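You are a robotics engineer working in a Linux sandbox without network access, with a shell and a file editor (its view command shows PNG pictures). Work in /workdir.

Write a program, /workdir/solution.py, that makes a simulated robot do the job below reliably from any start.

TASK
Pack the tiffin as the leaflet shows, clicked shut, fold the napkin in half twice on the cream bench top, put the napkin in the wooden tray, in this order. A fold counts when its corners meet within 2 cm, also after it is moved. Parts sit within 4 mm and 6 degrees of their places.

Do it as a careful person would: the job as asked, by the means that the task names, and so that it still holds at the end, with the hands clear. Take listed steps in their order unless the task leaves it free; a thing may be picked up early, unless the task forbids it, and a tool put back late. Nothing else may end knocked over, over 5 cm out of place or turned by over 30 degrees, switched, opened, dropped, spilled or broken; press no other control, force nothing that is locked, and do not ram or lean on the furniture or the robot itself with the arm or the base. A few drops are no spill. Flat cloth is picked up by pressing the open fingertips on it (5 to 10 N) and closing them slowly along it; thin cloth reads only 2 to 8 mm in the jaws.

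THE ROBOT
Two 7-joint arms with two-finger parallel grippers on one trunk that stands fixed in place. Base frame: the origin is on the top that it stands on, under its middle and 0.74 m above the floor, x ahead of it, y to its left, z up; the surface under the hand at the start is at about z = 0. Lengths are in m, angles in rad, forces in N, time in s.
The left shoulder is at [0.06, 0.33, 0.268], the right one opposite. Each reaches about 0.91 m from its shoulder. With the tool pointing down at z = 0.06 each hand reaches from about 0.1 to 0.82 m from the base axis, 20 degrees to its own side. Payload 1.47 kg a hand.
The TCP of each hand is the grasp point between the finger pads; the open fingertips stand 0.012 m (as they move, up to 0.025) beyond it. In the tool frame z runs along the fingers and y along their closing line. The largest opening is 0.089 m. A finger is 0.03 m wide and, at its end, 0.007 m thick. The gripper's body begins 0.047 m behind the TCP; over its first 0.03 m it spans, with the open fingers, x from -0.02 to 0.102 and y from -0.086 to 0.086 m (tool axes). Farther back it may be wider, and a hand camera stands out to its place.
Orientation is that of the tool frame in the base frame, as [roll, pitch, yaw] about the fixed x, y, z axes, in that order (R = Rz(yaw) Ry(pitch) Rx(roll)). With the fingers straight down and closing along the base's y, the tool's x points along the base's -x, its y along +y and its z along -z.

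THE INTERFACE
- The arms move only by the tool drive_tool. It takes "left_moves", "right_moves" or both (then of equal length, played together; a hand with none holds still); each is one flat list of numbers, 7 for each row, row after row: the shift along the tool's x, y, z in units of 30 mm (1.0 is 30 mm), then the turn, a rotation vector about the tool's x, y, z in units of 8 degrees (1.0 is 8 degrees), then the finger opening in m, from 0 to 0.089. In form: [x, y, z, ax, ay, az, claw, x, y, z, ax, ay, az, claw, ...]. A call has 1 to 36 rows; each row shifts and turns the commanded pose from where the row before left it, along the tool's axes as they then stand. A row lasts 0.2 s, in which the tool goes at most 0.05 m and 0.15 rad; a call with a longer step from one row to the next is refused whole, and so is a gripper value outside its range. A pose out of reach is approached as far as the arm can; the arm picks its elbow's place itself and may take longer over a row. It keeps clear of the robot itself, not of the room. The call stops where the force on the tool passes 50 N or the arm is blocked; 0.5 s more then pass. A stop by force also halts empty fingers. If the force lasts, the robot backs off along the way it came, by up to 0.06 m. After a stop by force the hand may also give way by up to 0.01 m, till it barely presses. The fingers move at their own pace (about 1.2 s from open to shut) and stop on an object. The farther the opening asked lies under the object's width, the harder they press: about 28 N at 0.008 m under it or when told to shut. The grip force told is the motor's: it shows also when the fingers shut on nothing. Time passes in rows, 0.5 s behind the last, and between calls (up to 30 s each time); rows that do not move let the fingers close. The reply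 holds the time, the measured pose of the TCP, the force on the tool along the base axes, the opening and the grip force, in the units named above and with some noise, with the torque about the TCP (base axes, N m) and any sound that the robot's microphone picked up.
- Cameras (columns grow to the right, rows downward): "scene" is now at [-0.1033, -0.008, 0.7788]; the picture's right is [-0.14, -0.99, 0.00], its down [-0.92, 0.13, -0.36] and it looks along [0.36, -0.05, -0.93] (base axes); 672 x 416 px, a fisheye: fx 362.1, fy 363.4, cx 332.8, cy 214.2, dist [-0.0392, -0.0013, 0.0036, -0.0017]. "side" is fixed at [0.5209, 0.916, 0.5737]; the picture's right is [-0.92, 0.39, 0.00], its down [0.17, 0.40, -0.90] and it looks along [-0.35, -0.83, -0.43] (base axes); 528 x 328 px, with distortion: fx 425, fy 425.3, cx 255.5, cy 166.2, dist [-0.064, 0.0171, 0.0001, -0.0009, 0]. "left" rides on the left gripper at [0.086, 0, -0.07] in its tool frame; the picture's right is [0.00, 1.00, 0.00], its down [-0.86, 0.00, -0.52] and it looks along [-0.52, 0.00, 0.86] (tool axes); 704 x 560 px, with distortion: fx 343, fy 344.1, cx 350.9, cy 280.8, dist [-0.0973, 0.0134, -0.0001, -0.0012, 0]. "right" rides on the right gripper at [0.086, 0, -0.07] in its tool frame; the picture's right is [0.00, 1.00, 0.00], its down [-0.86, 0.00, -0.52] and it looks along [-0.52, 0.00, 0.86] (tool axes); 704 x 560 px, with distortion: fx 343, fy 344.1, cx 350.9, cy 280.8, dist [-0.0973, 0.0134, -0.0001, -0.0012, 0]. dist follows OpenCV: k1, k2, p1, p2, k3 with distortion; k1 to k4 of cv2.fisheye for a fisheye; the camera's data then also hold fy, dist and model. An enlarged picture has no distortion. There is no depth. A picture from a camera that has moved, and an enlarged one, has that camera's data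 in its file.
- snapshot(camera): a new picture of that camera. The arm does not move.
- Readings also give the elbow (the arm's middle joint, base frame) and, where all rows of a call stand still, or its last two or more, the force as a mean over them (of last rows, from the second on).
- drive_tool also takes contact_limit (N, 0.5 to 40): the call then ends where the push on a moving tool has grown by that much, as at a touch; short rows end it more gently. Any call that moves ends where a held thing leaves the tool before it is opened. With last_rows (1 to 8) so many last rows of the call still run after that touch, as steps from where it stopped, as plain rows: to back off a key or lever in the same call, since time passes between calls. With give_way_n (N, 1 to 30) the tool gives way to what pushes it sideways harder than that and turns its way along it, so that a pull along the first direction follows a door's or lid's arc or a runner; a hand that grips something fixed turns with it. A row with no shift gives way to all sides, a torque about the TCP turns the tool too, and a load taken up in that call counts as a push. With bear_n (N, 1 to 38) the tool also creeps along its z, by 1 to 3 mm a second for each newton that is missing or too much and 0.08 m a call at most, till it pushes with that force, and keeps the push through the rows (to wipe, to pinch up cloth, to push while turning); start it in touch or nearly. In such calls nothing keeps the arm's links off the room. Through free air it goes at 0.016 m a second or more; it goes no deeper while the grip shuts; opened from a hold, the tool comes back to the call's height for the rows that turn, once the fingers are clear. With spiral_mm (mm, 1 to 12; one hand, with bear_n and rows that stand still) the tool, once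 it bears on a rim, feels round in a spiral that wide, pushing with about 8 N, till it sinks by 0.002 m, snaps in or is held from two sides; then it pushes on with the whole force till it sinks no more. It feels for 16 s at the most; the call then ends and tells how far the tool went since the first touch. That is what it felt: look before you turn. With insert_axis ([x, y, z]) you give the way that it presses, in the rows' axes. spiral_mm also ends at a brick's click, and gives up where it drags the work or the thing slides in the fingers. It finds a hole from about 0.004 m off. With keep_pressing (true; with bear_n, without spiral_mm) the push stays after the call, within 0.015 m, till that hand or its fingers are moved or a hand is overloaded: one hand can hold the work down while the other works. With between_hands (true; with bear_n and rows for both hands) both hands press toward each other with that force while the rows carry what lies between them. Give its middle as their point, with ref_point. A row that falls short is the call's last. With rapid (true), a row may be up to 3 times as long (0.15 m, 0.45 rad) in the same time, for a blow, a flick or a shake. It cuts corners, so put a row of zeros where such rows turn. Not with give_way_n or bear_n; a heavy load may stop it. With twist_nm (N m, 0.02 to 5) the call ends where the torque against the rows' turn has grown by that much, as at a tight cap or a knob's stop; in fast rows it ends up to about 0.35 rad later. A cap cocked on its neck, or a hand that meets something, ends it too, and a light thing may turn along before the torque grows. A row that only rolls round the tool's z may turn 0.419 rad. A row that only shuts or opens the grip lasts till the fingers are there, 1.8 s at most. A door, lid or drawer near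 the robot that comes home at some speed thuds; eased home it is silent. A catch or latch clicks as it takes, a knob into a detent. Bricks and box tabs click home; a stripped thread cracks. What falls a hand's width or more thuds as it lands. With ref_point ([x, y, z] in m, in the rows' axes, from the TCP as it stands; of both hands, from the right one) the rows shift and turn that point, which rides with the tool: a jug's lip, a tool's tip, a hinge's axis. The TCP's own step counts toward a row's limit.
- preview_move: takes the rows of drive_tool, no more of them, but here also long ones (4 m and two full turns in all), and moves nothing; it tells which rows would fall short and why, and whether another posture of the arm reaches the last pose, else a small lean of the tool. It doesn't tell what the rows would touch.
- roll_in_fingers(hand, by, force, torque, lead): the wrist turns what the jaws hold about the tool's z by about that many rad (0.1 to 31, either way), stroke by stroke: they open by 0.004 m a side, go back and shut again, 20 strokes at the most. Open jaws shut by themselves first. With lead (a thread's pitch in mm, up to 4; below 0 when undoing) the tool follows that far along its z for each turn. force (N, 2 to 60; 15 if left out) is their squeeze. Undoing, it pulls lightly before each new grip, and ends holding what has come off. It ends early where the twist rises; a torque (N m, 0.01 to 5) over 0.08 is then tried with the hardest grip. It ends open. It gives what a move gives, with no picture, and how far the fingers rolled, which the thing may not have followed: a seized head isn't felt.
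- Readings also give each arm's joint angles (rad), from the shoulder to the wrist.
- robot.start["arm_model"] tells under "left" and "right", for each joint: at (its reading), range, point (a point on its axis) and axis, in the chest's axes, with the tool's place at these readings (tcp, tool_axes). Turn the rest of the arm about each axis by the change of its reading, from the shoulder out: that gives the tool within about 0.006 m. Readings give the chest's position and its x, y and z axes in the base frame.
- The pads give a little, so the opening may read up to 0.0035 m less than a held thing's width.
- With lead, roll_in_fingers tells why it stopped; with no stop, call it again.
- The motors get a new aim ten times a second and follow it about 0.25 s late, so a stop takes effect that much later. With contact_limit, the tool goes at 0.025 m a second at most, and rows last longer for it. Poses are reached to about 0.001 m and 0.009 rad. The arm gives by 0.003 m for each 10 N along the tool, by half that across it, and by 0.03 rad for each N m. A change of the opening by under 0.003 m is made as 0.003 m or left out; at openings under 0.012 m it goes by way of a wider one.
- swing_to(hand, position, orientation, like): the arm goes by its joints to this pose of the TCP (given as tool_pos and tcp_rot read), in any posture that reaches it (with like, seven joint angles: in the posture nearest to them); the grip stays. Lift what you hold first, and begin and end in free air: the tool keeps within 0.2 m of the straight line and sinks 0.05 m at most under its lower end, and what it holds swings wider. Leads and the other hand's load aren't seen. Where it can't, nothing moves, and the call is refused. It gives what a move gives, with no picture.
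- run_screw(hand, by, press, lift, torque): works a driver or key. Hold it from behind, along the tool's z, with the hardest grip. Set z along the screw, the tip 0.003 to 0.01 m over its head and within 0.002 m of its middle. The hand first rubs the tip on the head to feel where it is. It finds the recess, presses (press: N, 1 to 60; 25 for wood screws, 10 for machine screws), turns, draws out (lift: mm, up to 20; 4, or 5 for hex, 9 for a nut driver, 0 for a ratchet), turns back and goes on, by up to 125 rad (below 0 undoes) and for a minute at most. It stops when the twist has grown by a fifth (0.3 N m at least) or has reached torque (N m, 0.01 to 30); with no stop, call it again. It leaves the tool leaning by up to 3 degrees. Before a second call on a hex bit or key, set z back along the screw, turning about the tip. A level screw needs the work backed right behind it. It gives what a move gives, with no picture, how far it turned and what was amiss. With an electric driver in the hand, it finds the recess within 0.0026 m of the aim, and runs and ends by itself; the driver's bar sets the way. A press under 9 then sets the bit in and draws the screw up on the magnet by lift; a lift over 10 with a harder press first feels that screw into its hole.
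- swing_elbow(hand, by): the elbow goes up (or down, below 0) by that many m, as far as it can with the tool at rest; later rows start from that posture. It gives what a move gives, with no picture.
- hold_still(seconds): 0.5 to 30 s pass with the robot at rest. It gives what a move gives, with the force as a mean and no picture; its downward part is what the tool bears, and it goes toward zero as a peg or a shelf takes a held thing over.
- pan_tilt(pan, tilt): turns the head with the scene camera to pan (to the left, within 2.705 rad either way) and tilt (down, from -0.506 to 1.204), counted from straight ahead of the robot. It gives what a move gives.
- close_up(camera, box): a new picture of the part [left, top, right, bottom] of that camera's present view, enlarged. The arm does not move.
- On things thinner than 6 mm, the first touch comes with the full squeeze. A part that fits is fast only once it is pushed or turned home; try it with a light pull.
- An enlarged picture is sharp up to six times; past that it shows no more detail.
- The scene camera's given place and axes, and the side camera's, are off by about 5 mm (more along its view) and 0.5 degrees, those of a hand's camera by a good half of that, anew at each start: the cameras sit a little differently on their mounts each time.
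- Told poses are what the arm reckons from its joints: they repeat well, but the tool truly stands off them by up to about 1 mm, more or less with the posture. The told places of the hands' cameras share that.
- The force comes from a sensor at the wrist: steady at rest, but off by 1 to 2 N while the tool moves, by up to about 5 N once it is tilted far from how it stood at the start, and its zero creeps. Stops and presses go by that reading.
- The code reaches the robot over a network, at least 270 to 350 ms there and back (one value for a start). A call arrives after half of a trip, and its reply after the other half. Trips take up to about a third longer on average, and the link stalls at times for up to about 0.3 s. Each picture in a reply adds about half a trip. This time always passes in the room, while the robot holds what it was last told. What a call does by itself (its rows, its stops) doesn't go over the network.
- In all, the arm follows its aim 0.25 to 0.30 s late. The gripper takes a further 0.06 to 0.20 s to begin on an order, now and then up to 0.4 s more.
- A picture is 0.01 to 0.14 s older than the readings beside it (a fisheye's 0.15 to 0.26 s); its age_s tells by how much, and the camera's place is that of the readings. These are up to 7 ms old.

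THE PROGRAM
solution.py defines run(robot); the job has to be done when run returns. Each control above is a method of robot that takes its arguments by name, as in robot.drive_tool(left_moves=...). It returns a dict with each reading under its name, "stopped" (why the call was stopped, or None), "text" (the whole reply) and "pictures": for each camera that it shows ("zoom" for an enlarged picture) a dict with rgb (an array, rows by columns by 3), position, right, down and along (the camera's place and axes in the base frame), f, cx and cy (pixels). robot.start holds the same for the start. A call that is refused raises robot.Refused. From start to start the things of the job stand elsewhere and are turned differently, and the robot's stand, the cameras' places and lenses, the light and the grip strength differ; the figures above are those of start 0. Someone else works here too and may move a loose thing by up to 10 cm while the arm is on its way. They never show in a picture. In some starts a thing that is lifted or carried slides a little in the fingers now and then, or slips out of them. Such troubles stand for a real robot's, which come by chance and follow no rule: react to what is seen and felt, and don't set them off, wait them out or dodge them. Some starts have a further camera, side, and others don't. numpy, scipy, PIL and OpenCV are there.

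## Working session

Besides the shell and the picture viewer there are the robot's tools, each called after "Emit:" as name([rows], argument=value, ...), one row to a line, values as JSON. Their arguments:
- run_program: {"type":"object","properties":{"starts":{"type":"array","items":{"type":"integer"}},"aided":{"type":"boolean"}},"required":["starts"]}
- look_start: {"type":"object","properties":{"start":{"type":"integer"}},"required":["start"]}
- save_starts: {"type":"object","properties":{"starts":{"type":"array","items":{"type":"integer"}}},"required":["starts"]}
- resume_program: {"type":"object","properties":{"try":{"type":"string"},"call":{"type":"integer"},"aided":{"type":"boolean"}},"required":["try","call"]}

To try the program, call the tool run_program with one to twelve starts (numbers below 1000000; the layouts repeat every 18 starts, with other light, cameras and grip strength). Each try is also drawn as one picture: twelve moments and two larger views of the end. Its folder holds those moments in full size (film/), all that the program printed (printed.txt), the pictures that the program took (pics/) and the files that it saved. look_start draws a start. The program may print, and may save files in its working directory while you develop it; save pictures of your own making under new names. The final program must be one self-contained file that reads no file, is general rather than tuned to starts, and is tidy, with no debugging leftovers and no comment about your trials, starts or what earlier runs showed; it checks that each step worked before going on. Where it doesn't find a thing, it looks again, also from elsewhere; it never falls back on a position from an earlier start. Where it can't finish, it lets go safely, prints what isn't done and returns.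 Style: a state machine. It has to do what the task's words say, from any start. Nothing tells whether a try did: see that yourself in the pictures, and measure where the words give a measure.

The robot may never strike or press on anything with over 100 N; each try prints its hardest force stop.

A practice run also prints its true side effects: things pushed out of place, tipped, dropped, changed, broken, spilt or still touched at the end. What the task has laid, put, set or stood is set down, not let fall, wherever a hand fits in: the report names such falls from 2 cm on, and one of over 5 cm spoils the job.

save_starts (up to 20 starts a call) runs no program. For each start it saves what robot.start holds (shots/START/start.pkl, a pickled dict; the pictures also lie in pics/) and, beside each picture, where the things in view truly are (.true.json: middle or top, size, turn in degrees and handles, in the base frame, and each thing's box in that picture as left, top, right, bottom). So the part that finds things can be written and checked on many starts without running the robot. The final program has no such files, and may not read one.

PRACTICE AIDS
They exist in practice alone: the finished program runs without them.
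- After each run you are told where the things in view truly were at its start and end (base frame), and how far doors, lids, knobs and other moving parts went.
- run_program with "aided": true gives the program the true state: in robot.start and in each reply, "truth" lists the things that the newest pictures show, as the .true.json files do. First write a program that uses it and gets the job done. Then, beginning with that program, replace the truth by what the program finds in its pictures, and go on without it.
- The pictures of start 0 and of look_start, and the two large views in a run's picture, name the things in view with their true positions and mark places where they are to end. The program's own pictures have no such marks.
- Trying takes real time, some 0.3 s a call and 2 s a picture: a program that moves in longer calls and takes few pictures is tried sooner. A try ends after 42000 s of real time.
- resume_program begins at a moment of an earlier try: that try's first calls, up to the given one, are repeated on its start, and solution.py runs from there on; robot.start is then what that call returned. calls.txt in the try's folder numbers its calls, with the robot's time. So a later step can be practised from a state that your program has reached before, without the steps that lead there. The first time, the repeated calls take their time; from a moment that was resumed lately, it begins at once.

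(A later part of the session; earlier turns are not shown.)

View /workdir/v/a.png

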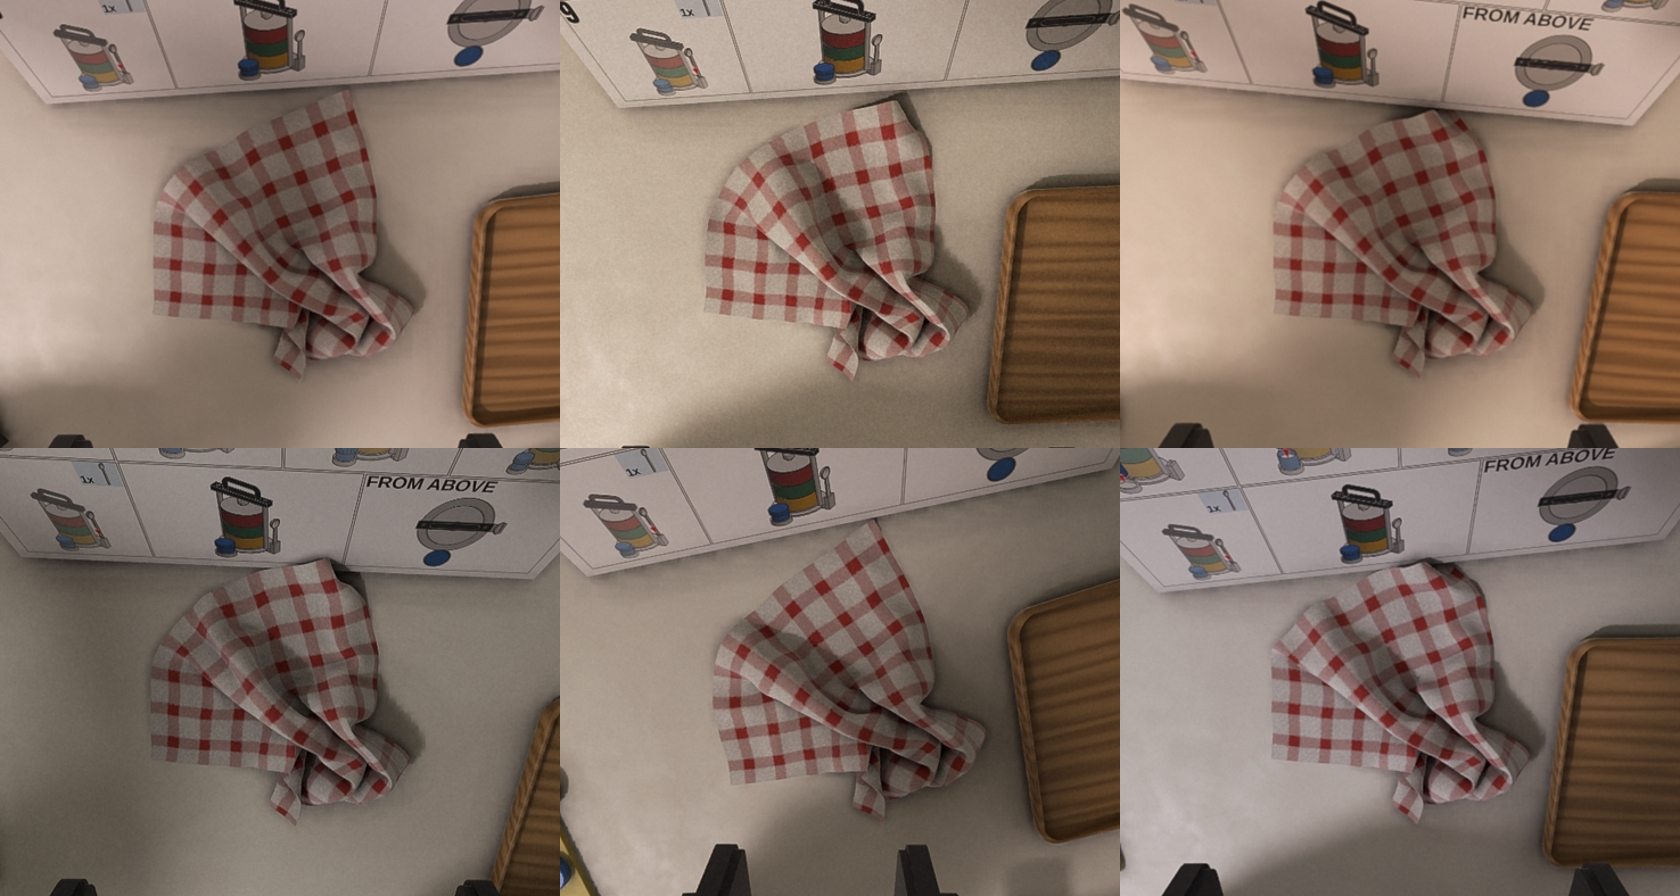

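```bash
cd /workdir && wc -l src/*.py && cat src/60_napkin.py
```

```text
   139 src/10_base.py
   278 src/20_see.py
    68 src/25_shapes.py
   454 src/30_move.py
    58 src/35_eyes.py
    70 src/40_find.py
   183 src/42_things.py
   130 src/45_gingham.py
   232 src/50_scout.py
   404 src/55_pack.py
   415 src/60_napkin.py
   140 src/70_job.py
  2571 total


# ------------------------------------------------------ folding the napkin
# Both hands lift the cloth by a line across it and trail it down onto the bench: near a hem to spread
# it, and in the middle to fold it. A hem's frame lies in its middle, with x across the cloth. A pin is
# the place between the fingertips, with x out toward the hem. Ways are rows of (across, height, roll).

CORNERS = upright((0, -SIDE / 2), 0), upright((0, SIDE / 2), -np.pi / 2)
MIDLINE = upright((SIDE / 4, 0), -np.pi / 2)    # of the napkin folded once, from its hem
SIDES = (-1, -1), (1, 1), (1, -1)    # where the hands' cameras may be
HALF, NIP, SPREAD_DEPTH = 0.128, 0.032, 0.048
STRIP_HALF, STRIP_NIP = 0.054, 0.062
SPLAYS = np.array([(0.15, 0.3), (0.3, 0.15), (0.2, 0.2), (0.3, 0.3)])
CREASE_DEPTH, CREASE_NIP = 0.017, 0.035
HANG = -0.06, 0.3
SPREAD = [HANG, (-0.06, 0.26), (0.215, 0.05)]
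FIRST_FOLD = [(0.02, 0.2), (-0.02, 0.15), (0.125, 0.03), (0.148, 0.008)]
SECOND_FOLD = np.array([(-0.165, 0.2, 0), (-0.165, 0.145, 0), (-0.125, 0.128, -0.06), (-0.075, 0.1, -0.15),
                        (-0.025, 0.06, -0.25), (0.01, 0.04, -0.3), (0.055, 0.03, -0.3)])
TO_TRAY = [(0, 0.008, 0), (0.15, 0.04, 0.5), (0.35, 0.05, 1), (0.8, 0.05, 1), (1, 0.03, 1)]    # share of the way first


def pin_on(hem, across, height=0.0, roll=0.0, aside=0.0):
    return hem @ upright(vector(across, aside, height), np.pi) @ turn(Y, roll)


def hem_at(corner, index):
    """The hem that has this as its first or second corner."""
    return raised(corner.pose, -corner.pose[2, 3]) @ inverse(CORNERS[index])


def pin_at(corner, index, depth):
    """Where to pinch the edge that runs off a hem's first or second corner."""
    return pin_on(hem_at(corner, index), depth, aside=(2 * index - 1) * HALF)


def jaws(pin, side, width=0.0, height=0.0, roll=0.0, lag=0.0):
    """The tool pose with the fingertips along the pin's x; with a lag of 1 the inner one is on the pin."""
    frame = raised(pin, height) @ turn(Y, roll) @ shift(vector(lag * width / 2, 0))
    return by_tips(frame @ pointing(side * np.pi / 2), width)


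def eased(arm, pin):
    """The pin leaning toward a far shoulder and away from the other arm's column; level on the bench."""
    point = place_of(pin)
    inward, off = (arm.shoulder - point) * [1, 1, 0], (point - arm.shoulder * [1, -1, 0]) * [1, 1, 0]
    lean = (unit(inward) * np.clip(3 * (norm(inward) - 0.45), 0, 0.6)[..., None]
            + unit(off) * np.clip(3 * (0.24 - norm(off)), 0, 0.25)[..., None])
    return shift(point) @ spin(np.cross(Z, lean) * np.clip(point[..., 2:] / 0.05 - 0.3, 0, 1)) @ turn_of(pin)


def over_strip(line, points, splays, width=0.0):
    """Both arms' ways along the points, close together and leaning apart, with their cameras outward."""
    return [[jaws(pin_on(line, *point, aside=end * STRIP_HALF) @ turn(X, end * splay), -end, width) for point in points]
            for end, splay in zip((-1, 1), splays)]


def chained(*ways):
    return [sum(some, []) for some in zip(*ways)]


def over_to(line, site, points, splays):
    """Both arms' ways with the hanging strip, which turns as a whole, to the site and along the points there."""
    frames = [blend(line, site @ shift(points[0][0] * X), share) for share in (0.25, 0.5, 0.75)]
    return chained(*[over_strip(frame, [(0, 0.2)], splays) for frame in frames], over_strip(site, points, splays))


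class Folder:
    """Spreads the napkin, folds it and carries it."""

    offsets = 0, 0

    def __init__(self, mover, eyes):
        self.mover, self.eyes, self.room = mover, eyes, mover.room
        self.middle = self.site = self.sides = self.half = None
        self.hem = self.tops = self.sense = self.quarter = None

    # Looking

    def look_down(self, point, radius, distance, height=0.002):
        arm = self.mover.left if point[1] > 0.08 else self.mover.right
        return Gingham(self.eyes.look_at(arm, point * [1, 1, 0], radius, distance), point, radius, height)

    def inspect(self):
        """Looks for the napkin till it lies in the middle of a picture. Gives that."""
        stations = [blend(self.room.tray, self.room.board, share)[:3, 3] for share in (0.35, 0.7, 0, 1)]
        for _ in range(7):
            if self.middle is None and stations:
                self.middle = stations.pop(0)
            if self.middle is not None:
                gingham, old = self.look_down(self.middle, 0.27, 0.42), self.middle
                cloth = gingham.cloth()
                self.middle = cloth.mean(0) if len(cloth) > 3000 else None
                if self.middle is not None and norm(self.middle - old) < 0.07:
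                    return gingham
        raise Setback('the napkin is not to be seen')

    def sight(self, arm, corner, origin):
        """The corner once more, by the stripes of a square that the hand's camera has below it."""
        middle = apply(corner.pose, (*np.add(origin, 0.03), 0))
        seen = Gingham(self.eyes.close_up(arm.name, middle, 0.06), middle, 0.08).face(corner.pose, corner.hems, origin)
        self.note('sight', round(float(seen.score), 2), mm(apply(inverse(corner.pose) @ seen.pose, (*origin, 0))[:2] - origin))
        if seen.score < 0.45:
            raise Setback('the napkin no longer lies as it did')
        return seen

    def flat_pair(self, gingham):
        """The two corners of a hem, if the napkin lies flat from there to beyond its middle."""
        for pair in product(gingham.corners(), repeat=2):
            span = place_of(pair[1].pose - pair[0].pose)
            if pair[0].precedes(pair[1]) and abs(norm(span) - SIDE + 0.01) < 0.025:
                scores = [gingham.face(corner.pose, corner.hems, origin).score for corner, origin in zip(pair, MIDWAY)]
                self.note('pair', mm(norm(span)), round(heading(span) / DEG), np.round([c.score for c in pair] + scores, 2))
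                if min(scores) > 0.45:
                    return pair
        return None

    def check_strip(self):
        """Sees that the halves lie on each other, and at which end the lower one stands out."""
        gingham = self.look_down(apply(self.hem, SIDE / 4 * X), 0.2, 0.41, 0.003)
        box, size = gingham.box(self.hem)
        self.tops = [gingham.face(box @ shift(-SIDE / 4 * X) @ frame, top.hems) for frame, top in zip(CORNERS, self.tops)]
        first, second = (place_of(top.pose) * [1, 1, 0] for top in self.tops)
        self.hem = upright((first + second) / 2, heading(second - first) - np.pi / 2)
        across, along = np.array([gingham.overhang(self.tops[0]), gingham.overhang(self.tops[1])[::-1]]).T
        width = size[0] - max(across.max(), 0)
        self.note('strip', mm(size), mm(norm(second - first)), 'across', mm(across), 'along', mm(along), np.round([top.score for top in self.tops], 2))
        if (min(top.score for top in self.tops) < 0.4 or abs(norm(second - first) - SIDE) > 0.012
                or max(*across, *along) > 0.016 or abs(width - SIDE / 2) > 0.012):
            raise Setback('the corners of the first fold do not meet')
        self.sense = 1 if along[1] > along[0] + 0.004 else -1

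    def check_quarter(self, height):
        """Sees that all four corners lie together. Gives the points that the napkin covers."""
        gingham = self.look_down(place_of(self.quarter), 0.15, 0.33, height + 0.004)
        box, size = gingham.box(self.quarter)
        index = int(self.sense > 0)
        corner = inverse(MIDLINE @ upright(-self.sense * SIDE / 4 * X, np.pi * (self.sense < 0))) @ CORNERS[index]
        top = gingham.face(box @ corner, self.tops[index].hems)
        beyond = gingham.overhang(top)[::2 * index - 1]
        x, y, _ = local(box, gingham.cloth())
        crease = np.sort(np.r_[x[abs(y) < 0.025], [0] * 8])[-8]
        self.quarter = upright(place_of(box) * [1, 1, 0], yaw_of(box)) @ shift((crease - SIDE / 4) * X)
        self.note('quarter', mm(size), 'beyond', mm(beyond), 'top', mm(size - np.maximum(beyond, 0)), round(float(top.score), 2))
        if top.score < 0.2 or beyond.max() > 0.016 or abs(size - np.maximum(beyond, 0) - SIDE / 2).max() > 0.014:
            raise Setback('the corners of the second fold do not meet')
        return gingham.cloth()

    # Planning

    def over_site(self, site, sides, points, half=HALF):
        """Both arms' ways along the points, so far to either side of the site's middle."""
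        splay = np.maximum(HALF - half, 0) / 0.15
        return [[jaws(eased(arm, pin_on(site, *point, aside=end * half) @ turn(X, end * splay)), side)
                 for point in points] for arm, end, side in zip(self.mover.arms, (-1, 1), sides)]

    def over_pins(self, pins, sides, heights):
        return [[jaws(eased(arm, raised(pin, height)), side, NIP) for height in heights]
                for arm, pin, side in zip(self.mover.arms, pins, sides)]

    def roomy_sites(self, outline, yaws, count):
        """Places on the bench at which this outline has room, and how much."""
        x, y, yaw = choices(np.arange(0.14, 0.48, 0.015), self.room.tray[1, 3] + np.arange(0.1, 0.7, 0.015), yaws)
        sites = np.random.default_rng(0).permutation(upright(vector(x, y), yaw))
        sites = sites[self.room.free_top(apply(sites, outline.mean(0))) > 0.075]
        room = np.minimum(self.room.free_top(apply(sites, outline)).min(1), 0.02)
        best = np.argsort(-room, kind='stable')[:count]
        return sites[best], room[best]

    def best_site(self, sides, points):
        """Where to lay the napkin along these points so that the next fold can follow, and the merit of that."""
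        outline = np.vstack([rectangle(0.08 * X, half, SIDE / 2, 12)[:, :3] for half in (0.09, 0.03)])
        sites, room = self.roomy_sites(outline, np.arange(-160, -30, 10) * DEG, 700)
        after = [(SIDE / 2, 0.008), (SIDE / 2, 0.1), HANG]
        gaps = self.mover.plan_both(self.over_site(sites, sides, [HANG, *points, *after]), NIP)[0]
        if points is FIRST_FOLD:
            next_pinch = over_strip(sites @ MIDLINE, [(0, 0.2), (0, 0)], (0.2, 0.2), STRIP_NIP)
            gaps = np.minimum(gaps, self.mover.plan_both(next_pinch, STRIP_NIP)[0])
        merits = np.where((gaps > 0) & (room > 0), np.minimum(gaps, 0.02) + room + 0.02 - 0.005 * abs(yaw_of(sites) + np.pi / 2), -1)
        return sites[merits.argmax()], merits.max()

    def strip_site(self, line, points):
        """Where to lay the strip along these points, how far each hand leans, and the postures to begin in."""
        outline = np.vstack([rectangle(-self.sense * 0.04 * X, 0.12, 0.08, 12), circle(0.1, 0 * Z)])[:, :3]
        sites, room = self.roomy_sites(outline, yaw_of(line) + np.arange(-45, 46, 7.5) * DEG, 2500)
        which, manner = choices(np.flatnonzero(room > 0), range(len(SPLAYS)))
        sites, splays = sites[which], SPLAYS[manner].T
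        merits = room[which] - 0.003 * abs(wrap(yaw_of(sites) - yaw_of(line))) - 0.02 * apart(sites, line) - 0.01 * sum(splays)
        gaps = self.mover.plan_both(over_strip(sites, points[[1, -1]], splays), 0.016)[0]
        some = np.argsort(np.where(gaps > 0, -merits - np.minimum(gaps, 0.015), 1))[:500]
        ways = chained(over_strip(line, [(0, 0.2), (0, 0), (0, 0.2)], splays[:, some], STRIP_NIP),
                       over_to(line, sites[some], [*points, points[-1] + [0, 0.1, 0]], splays[:, some]))
        gaps, postures = self.mover.plan_both(ways, STRIP_NIP)
        best = best_of(gaps, merits[some] + np.minimum(gaps, 0.015), 'there is no room for the second fold')
        self.note('site', self.sense, mm(sites[some[best], :2, 3]), round(yaw_of(sites[some[best]]) / DEG), splays[:, some[best]], mm(gaps[best]), mm(room[which[some[best]]]))
        return sites[some[best]], splays[:, some[best]], postures[best]

    def reach_for(self, pins, merits, points, ignore=()):
        """Brings both hands over the best of these pairs of pins. Gives its number, or None if none will do."""
        mover, plans = self.mover, []
        for sides in SIDES:
            site, merit = self.best_site(sides, points)
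            gaps = mover.plan_both(self.over_pins(pins, sides, [0]), NIP + 0.006, ignore)[0]
            some = np.argsort(np.where(gaps > 0, -merits - np.minimum(gaps, 0.02), np.inf))[:300]
            ways = chained(self.over_site(site, sides, [HANG]), self.over_pins(pins[:, some], sides, (0.2, 0, 0.2)),
                           self.over_site(site, sides, points[:1], np.minimum(apart(*pins[:, some]) / 2, HALF)),
                           self.over_site(site, sides, points))
            gaps, postures = mover.plan_both(ways, NIP, ignore)
            plans += [(merit + merits[i] + 3 * min(gap, 0.012), i, site, sides, posture)
                      for i, gap, posture in zip(some, gaps, postures) if gap > 0.002 and merit > 0]
        if not plans:
            return None
        _, best, self.site, self.sides, postures = max(plans, key=lambda plan: plan[0])
        self.note('site', mm(self.site[:2, 3]), round(yaw_of(self.site) / DEG), self.sides)
        self.take_up(self.over_site(self.site, self.sides, [HANG]), postures, NIP)
        self.both(self.over_pins(pins[:, best], self.sides, [0.2, 0.12]))
        return best

    # Moving

    def take_up(self, ways, postures, width):
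        """Brings both arms to where their ways begin."""
        mover = self.mover
        mover.rest(mover.left)
        mover.rows({arm: [(arm.aim, width)] * 2 for arm in mover.arms})
        for i in (1, 0):
            mover.travel(mover.arms[i], ways[i][0], postures[i])

    def follow(self, ways, **options):
        """Goes along the ways, also after cloth has slid out of the fingers: the rest of it is still laid down."""
        for _ in range(4):
            with suppress(Slipped):
                return self.mover.drive(ways, **options)
            self.note('slid', [arm.width for arm in ways])
            arm, way = next(iter(ways.items()))
            nearest = min(apart(np.array(way), arm.pose).argmin() + 1, len(way) - 1)
            ways = {arm: way[nearest:] for arm, way in ways.items()}
        raise Setback('the napkin keeps slipping')

    def both(self, ways, **options):
        return self.follow(dict(zip(self.mover.arms, ways)), **options)

    def pinch(self, holds, width, roll=0.0, lag=0.0):
        """Bears on the cloth at each hand's pin and side, and closes the fingers along it."""
        def closing(arm):
            start = min(arm.width, width)
            widths = [start, start, *np.linspace(start, min(start, 0.012), int(width / 0.004)), 0, 0, 0]
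            return [(shift(lag * (some - start) / 2 * holds[arm][0][:3, 0]) @ arm.aim, some) for some in widths]

        mover = self.mover
        mover.drive({arm: [jaws(*hold, width, height, roll, lag) for height in (0.03, 0.007)]
                     for arm, hold in holds.items()}, step=0.018)
        mover.rows({arm: [(arm.aim, width)] * 8 for arm in holds}, bear_n=8, keep_pressing=True)
        for _ in range(3):
            with suppress(Slipped):
                mover.rows({arm: closing(arm) for arm in holds}, bear_n=8)
                break
            self.note('left', [arm.width for arm in holds])
        self.follow({arm: [jaws(*hold, 0, 0.008)] * 3 for arm, hold in holds.items()})
        self.note('w', [arm.width for arm in holds])
        if min(arm.width for arm in holds) < 0.001:
            raise Setback('the fingers closed on no cloth')

    def release(self, arms):
        """Lets the crease drop out of the fingers."""
        self.mover.rows({arm: [(arm.aim, width) for width in (0.012, 0.016, 0.016, 0.016)] for arm in arms})
        self.follow({arm: [backed(arm.aim, 0.035)] for arm in arms}, step=0.008)
        self.follow({arm: [raised(arm.aim, 0.08)] for arm in arms})

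    def move_along(self, points, **options):
        return self.both(self.over_site(self.site, self.sides, points, self.half), **options)

    def trail(self, pins, points):
        """Pinches the napkin, draws it taut at the first point and lays it down along the others."""
        arms = self.mover.arms
        self.pinch(dict(zip(arms, zip(pins, self.sides))), NIP)
        self.both(self.over_pins(pins, self.sides, [0.2]), step=0.03)
        self.half = min(apart(*pins) / 2, HALF - 0.005)
        self.move_along(points[:1], step=0.03)
        self.half = HALF + 0.015
        taut = self.move_along(points[:1], step=0.001, contact_limit=2.5)
        span = norm(np.subtract(*(apply(arm.pose, finger_length(0) * Z) for arm in arms)))
        self.half = min(span / 2 - 0.002, HALF + 0.003)
        self.note('hang', taut, round(span / 2, 4))
        self.move_along(points, step=0.015)
        across, *manner = points[-1]
        ways = self.over_site(self.site, self.sides, [(across + 0.012, *manner)], self.half)
        self.mover.rows({arm: [(arm.aim, 0.012), *[(way[0], NIP)] * 4] for arm, way in zip(arms, ways)})
        self.move_along([(across + 0.012, 0.1), HANG])
        self.middle = apply(self.site, across / 2 * X)

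    def let_down(self):
        """Lowers the hands that still hold cloth, and opens them."""
        holding = [arm for arm in self.mover.arms if arm.opening == 0 and not len(arm.load)]
        for height in (0.03, 0.06, 0.12, 0.2):
            ways = {arm: [raised(arm.aim, min(height - arm.aim[2, 3] + finger_length(0), 0))] for arm in holding}
            if ways and all(self.mover.plan(arm, [arm.aim, *way], 0, posture=arm.joints)[0][0] > 0 for arm, way in ways.items()):
                self.follow(ways, step=0.02)
                break
        for arm in holding:
            self.mover.grip(arm, NIP)

    # The steps

    def spread(self, gingham):
        """Hangs the napkin from two points at its edge, a little below two corners if it can, and lays it out."""
        dice, points, corners = np.random.default_rng(len(gingham.cloth())), gingham.rim(0.02), gingham.corners()
        points = points[self.room.free_top(points, ['tray']) > 0.02]
        if not len(points):
            raise Setback('no edge of the napkin lies free')
        ends = dice.choice(points, (2, 150000))
        across = ends[1] - ends[0]
        keep = (norm(across) > 0.11) & (norm(across) < 0.32) & (abs(wrap(heading(across) + 0.5)) < 2)
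        ends, across = ends[:, keep], across[keep]
        twists, leans = dice.uniform([[[-0.7]], [[-0.15]]], [[[0.7]], [[0.45]]], (2, 2, len(across)))
        pins = upright(ends, heading(across) + np.pi / 2 + twists) @ turn(X, leans * [[-1], [1]])
        deep = gingham.at(apply(pins, (SPREAD_DEPTH - 0.012) * X), gingham.mask().astype(np.float32))
        merits = np.minimum(norm(across), 0.25) + (0.02 * deep - 0.01 * twists ** 2 - 0.06 * leans ** 2).sum(0)
        for i, some in enumerate(pins):
            ideals = [pin_at(corner, i, SPREAD_DEPTH) for corner in corners]
            misses = [np.hypot(2 * apart(some, ideal), 0.1 * wrap(yaw_of(some) - yaw_of(ideal))) for ideal in ideals]
            merits -= np.min([np.full_like(merits, 0.2), *misses], axis=0)
        keep = np.argsort(-merits)[:2500]
        best = self.reach_for(pins[:, keep], merits[keep], SPREAD) if len(keep) else None
        if best is None:
            raise Setback('the hands find no room to take the napkin')
        self.trail(pins[:, keep[best]], SPREAD)

    def first_fold(self, pair):
        """Lifts the napkin by the middles of two edges and lays it down. Tells whether the hands had room for it."""
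        *leans, inset = choices((0, 0.2, 0.4), (0, 0.2, 0.4), (0, 0.012))
        manners = [shift(vector(0, end * inset)) @ turn(X, end * lean) for end, lean in zip((-1, 1), leans)]
        pins = np.array([pin_at(corner, i, SIDE / 2) @ manners[i] for i, corner in enumerate(pair)])
        best = self.reach_for(pins, -0.03 * sum(leans) - 0.5 * inset, FIRST_FOLD)
        if best is None:
            return False
        self.tops = [self.sight(*some) for some in zip(self.mover.arms, pair, MIDWAY)]
        self.trail([pin_at(corner, i, SIDE / 2) @ manners[i][best] for i, corner in enumerate(self.tops)], FIRST_FOLD)
        self.hem = self.site
        return True

    def second_fold(self):
        """Lifts both layers by their middle. The end where the lower one stands out comes to lie on top."""
        arms, line, points = self.mover.arms, self.hem @ MIDLINE, SECOND_FOLD * [self.sense, 1, self.sense]
        site, splays, postures = self.strip_site(line, points)
        self.take_up(over_strip(line, [(0, 0.2)], splays, STRIP_NIP), postures, STRIP_NIP)
        self.both(over_strip(line, [(0, 0.1)], splays, STRIP_NIP))
        top = Corner(self.hem @ CORNERS[0], self.tops[0].hems, 1)
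        holds = {}
        for arm, end, splay, across in zip(arms, (-1, 1), splays, (0.003, 0.088)):
            seen = hem_at(self.sight(arm, top, (across, SIDE / 2 - 0.0275)), 0) @ MIDLINE
            holds[arm] = pin_on(seen, self.offsets[end > 0], aside=end * STRIP_HALF) @ turn(X, end * splay), -end
        self.pinch(holds, STRIP_NIP)
        self.both(over_strip(line, [(0, 0.2)], splays), step=0.02)
        self.note('hung')
        self.both(over_to(line, site, points, splays), step=0.015)
        self.note('laid', [arm.width for arm in arms])
        self.release(arms)
        self.middle, self.quarter = place_of(site), site @ turn(Z, np.pi * (self.sense < 0))

    def slide(self, goals, merits):
        """Presses on the folded napkin's middle, turns it where it lies and slides it to the best of these places."""
        mover, start = self.mover, upright(place_of(self.quarter) * [1, 1, 0] + goals[0, 2, 3] * Z, yaw_of(self.quarter))
        which, yaws = choices(range(len(goals)), np.arange(0, 360, 30) * DEG)
        turned = upright(place_of(start), yaw_of(goals[which]))
        frames = [raised(start, 0.1), start, *(blend(start, turned, share) for share in (0.5, 1)), goals[which]]
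        way = [by_tips(raised(frame, 0.003) @ pointing(yaws), 0.05) for frame in (*frames, raised(frames[-1], 0.1))]
        choice = mover.choose([way], 0.05, merits[which])
        if not choice:
            raise Setback('there is no way to slide the napkin')
        arm, best, posture = choice
        above, down, *onward, _ = (frames[best] for frames in way)
        self.note('slide', arm.name, mm(place_of(goals[which[best]] - start)), round(wrap(yaw_of(goals[which[best]]) - yaw_of(start)) / DEG))
        mover.rest(mover.other(arm))
        mover.grip(arm, 0.05)
        mover.travel(arm, above, posture)
        mover.go(arm, raised(down, 0.03), raised(down, 0.008), step=0.018)
        mover.rows({arm: [(arm.aim, 0.05)] * 10}, bear_n=4, keep_pressing=True)
        self.quarter = goals[which[best]]
        self.middle = place_of(self.quarter)
        for goal in onward:
            mover.go(arm, raised(goal, arm.aim[2, 3] - goal[2, 3]), step=0.012, bear_n=4, keep_pressing=True)
        mover.lift(arm, 0.1)

    def face_tray(self):
        """Slides the folded napkin beside the tray, with its thick crease toward it."""
        yaws, distances, asides = choices(np.arange(4) * np.pi / 2, (0.235, 0.25, 0.27), (0, 0.01, -0.01, 0.025, -0.025))
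        goals = self.room.tray @ turn(Z, yaws) @ shift(vector(-distances, asides))
        outline = rectangle(0 * Z, SIDE / 4, SIDE / 4, 12)[:, :3]
        room = np.minimum(self.room.free_top(apply(goals, outline)).min(1), 0.015)
        self.slide(goals, room - 0.1 * distances - 0.1 * abs(asides) - 0.05 * apart(goals, self.quarter))

    def stow(self, depth):
        """Sweeps the thick crease into the fingers and trails the napkin over the rim into the tray."""
        mover, start = self.mover, self.quarter
        sides, leans, splays = choices((1, -1), (0.3, 0.15, 0), (0, 0.1, -0.1, 0.2, -0.2, 0.3, -0.3))
        pin = upright((SIDE / 4 - depth, 0), 0) @ turn(X, splays)
        goal = self.room.tray @ turn(Z, np.round(wrap(yaw_of(start) - yaw_of(self.room.tray)) / (np.pi / 2)) * np.pi / 2)
        way = [jaws(start @ pin, sides, CREASE_NIP, height, lag=1) for height in (0.1, 0)]
        way += [jaws(blend(start, goal @ shift(0.008 * X), share) @ pin, sides, 0, height, leans * lean)
                for share, height, lean in TO_TRAY]
        choice = mover.choose([way + [backed(way[-1], 0.035)]], CREASE_NIP, 0.05 * leans - 0.4 * abs(splays))
        if not choice:
            raise Setback('there is no way to the tray')
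        arm, best, posture = choice
        self.note('stow', arm.name, sides[best], leans[best], splays[best])
        mover.rest(mover.other(arm))
        mover.grip(arm, CREASE_NIP)
        mover.travel(arm, way[0][best], posture)
        self.pinch({arm: (start @ pin[best], sides[best])}, CREASE_NIP, 2 * DEG, 1)
        self.note('mid')
        self.middle, self.quarter = place_of(goal), goal
        self.follow({arm: [some[best] for some in way[2:]]}, step=0.012)
        self.note('end')
        self.release([arm])
```

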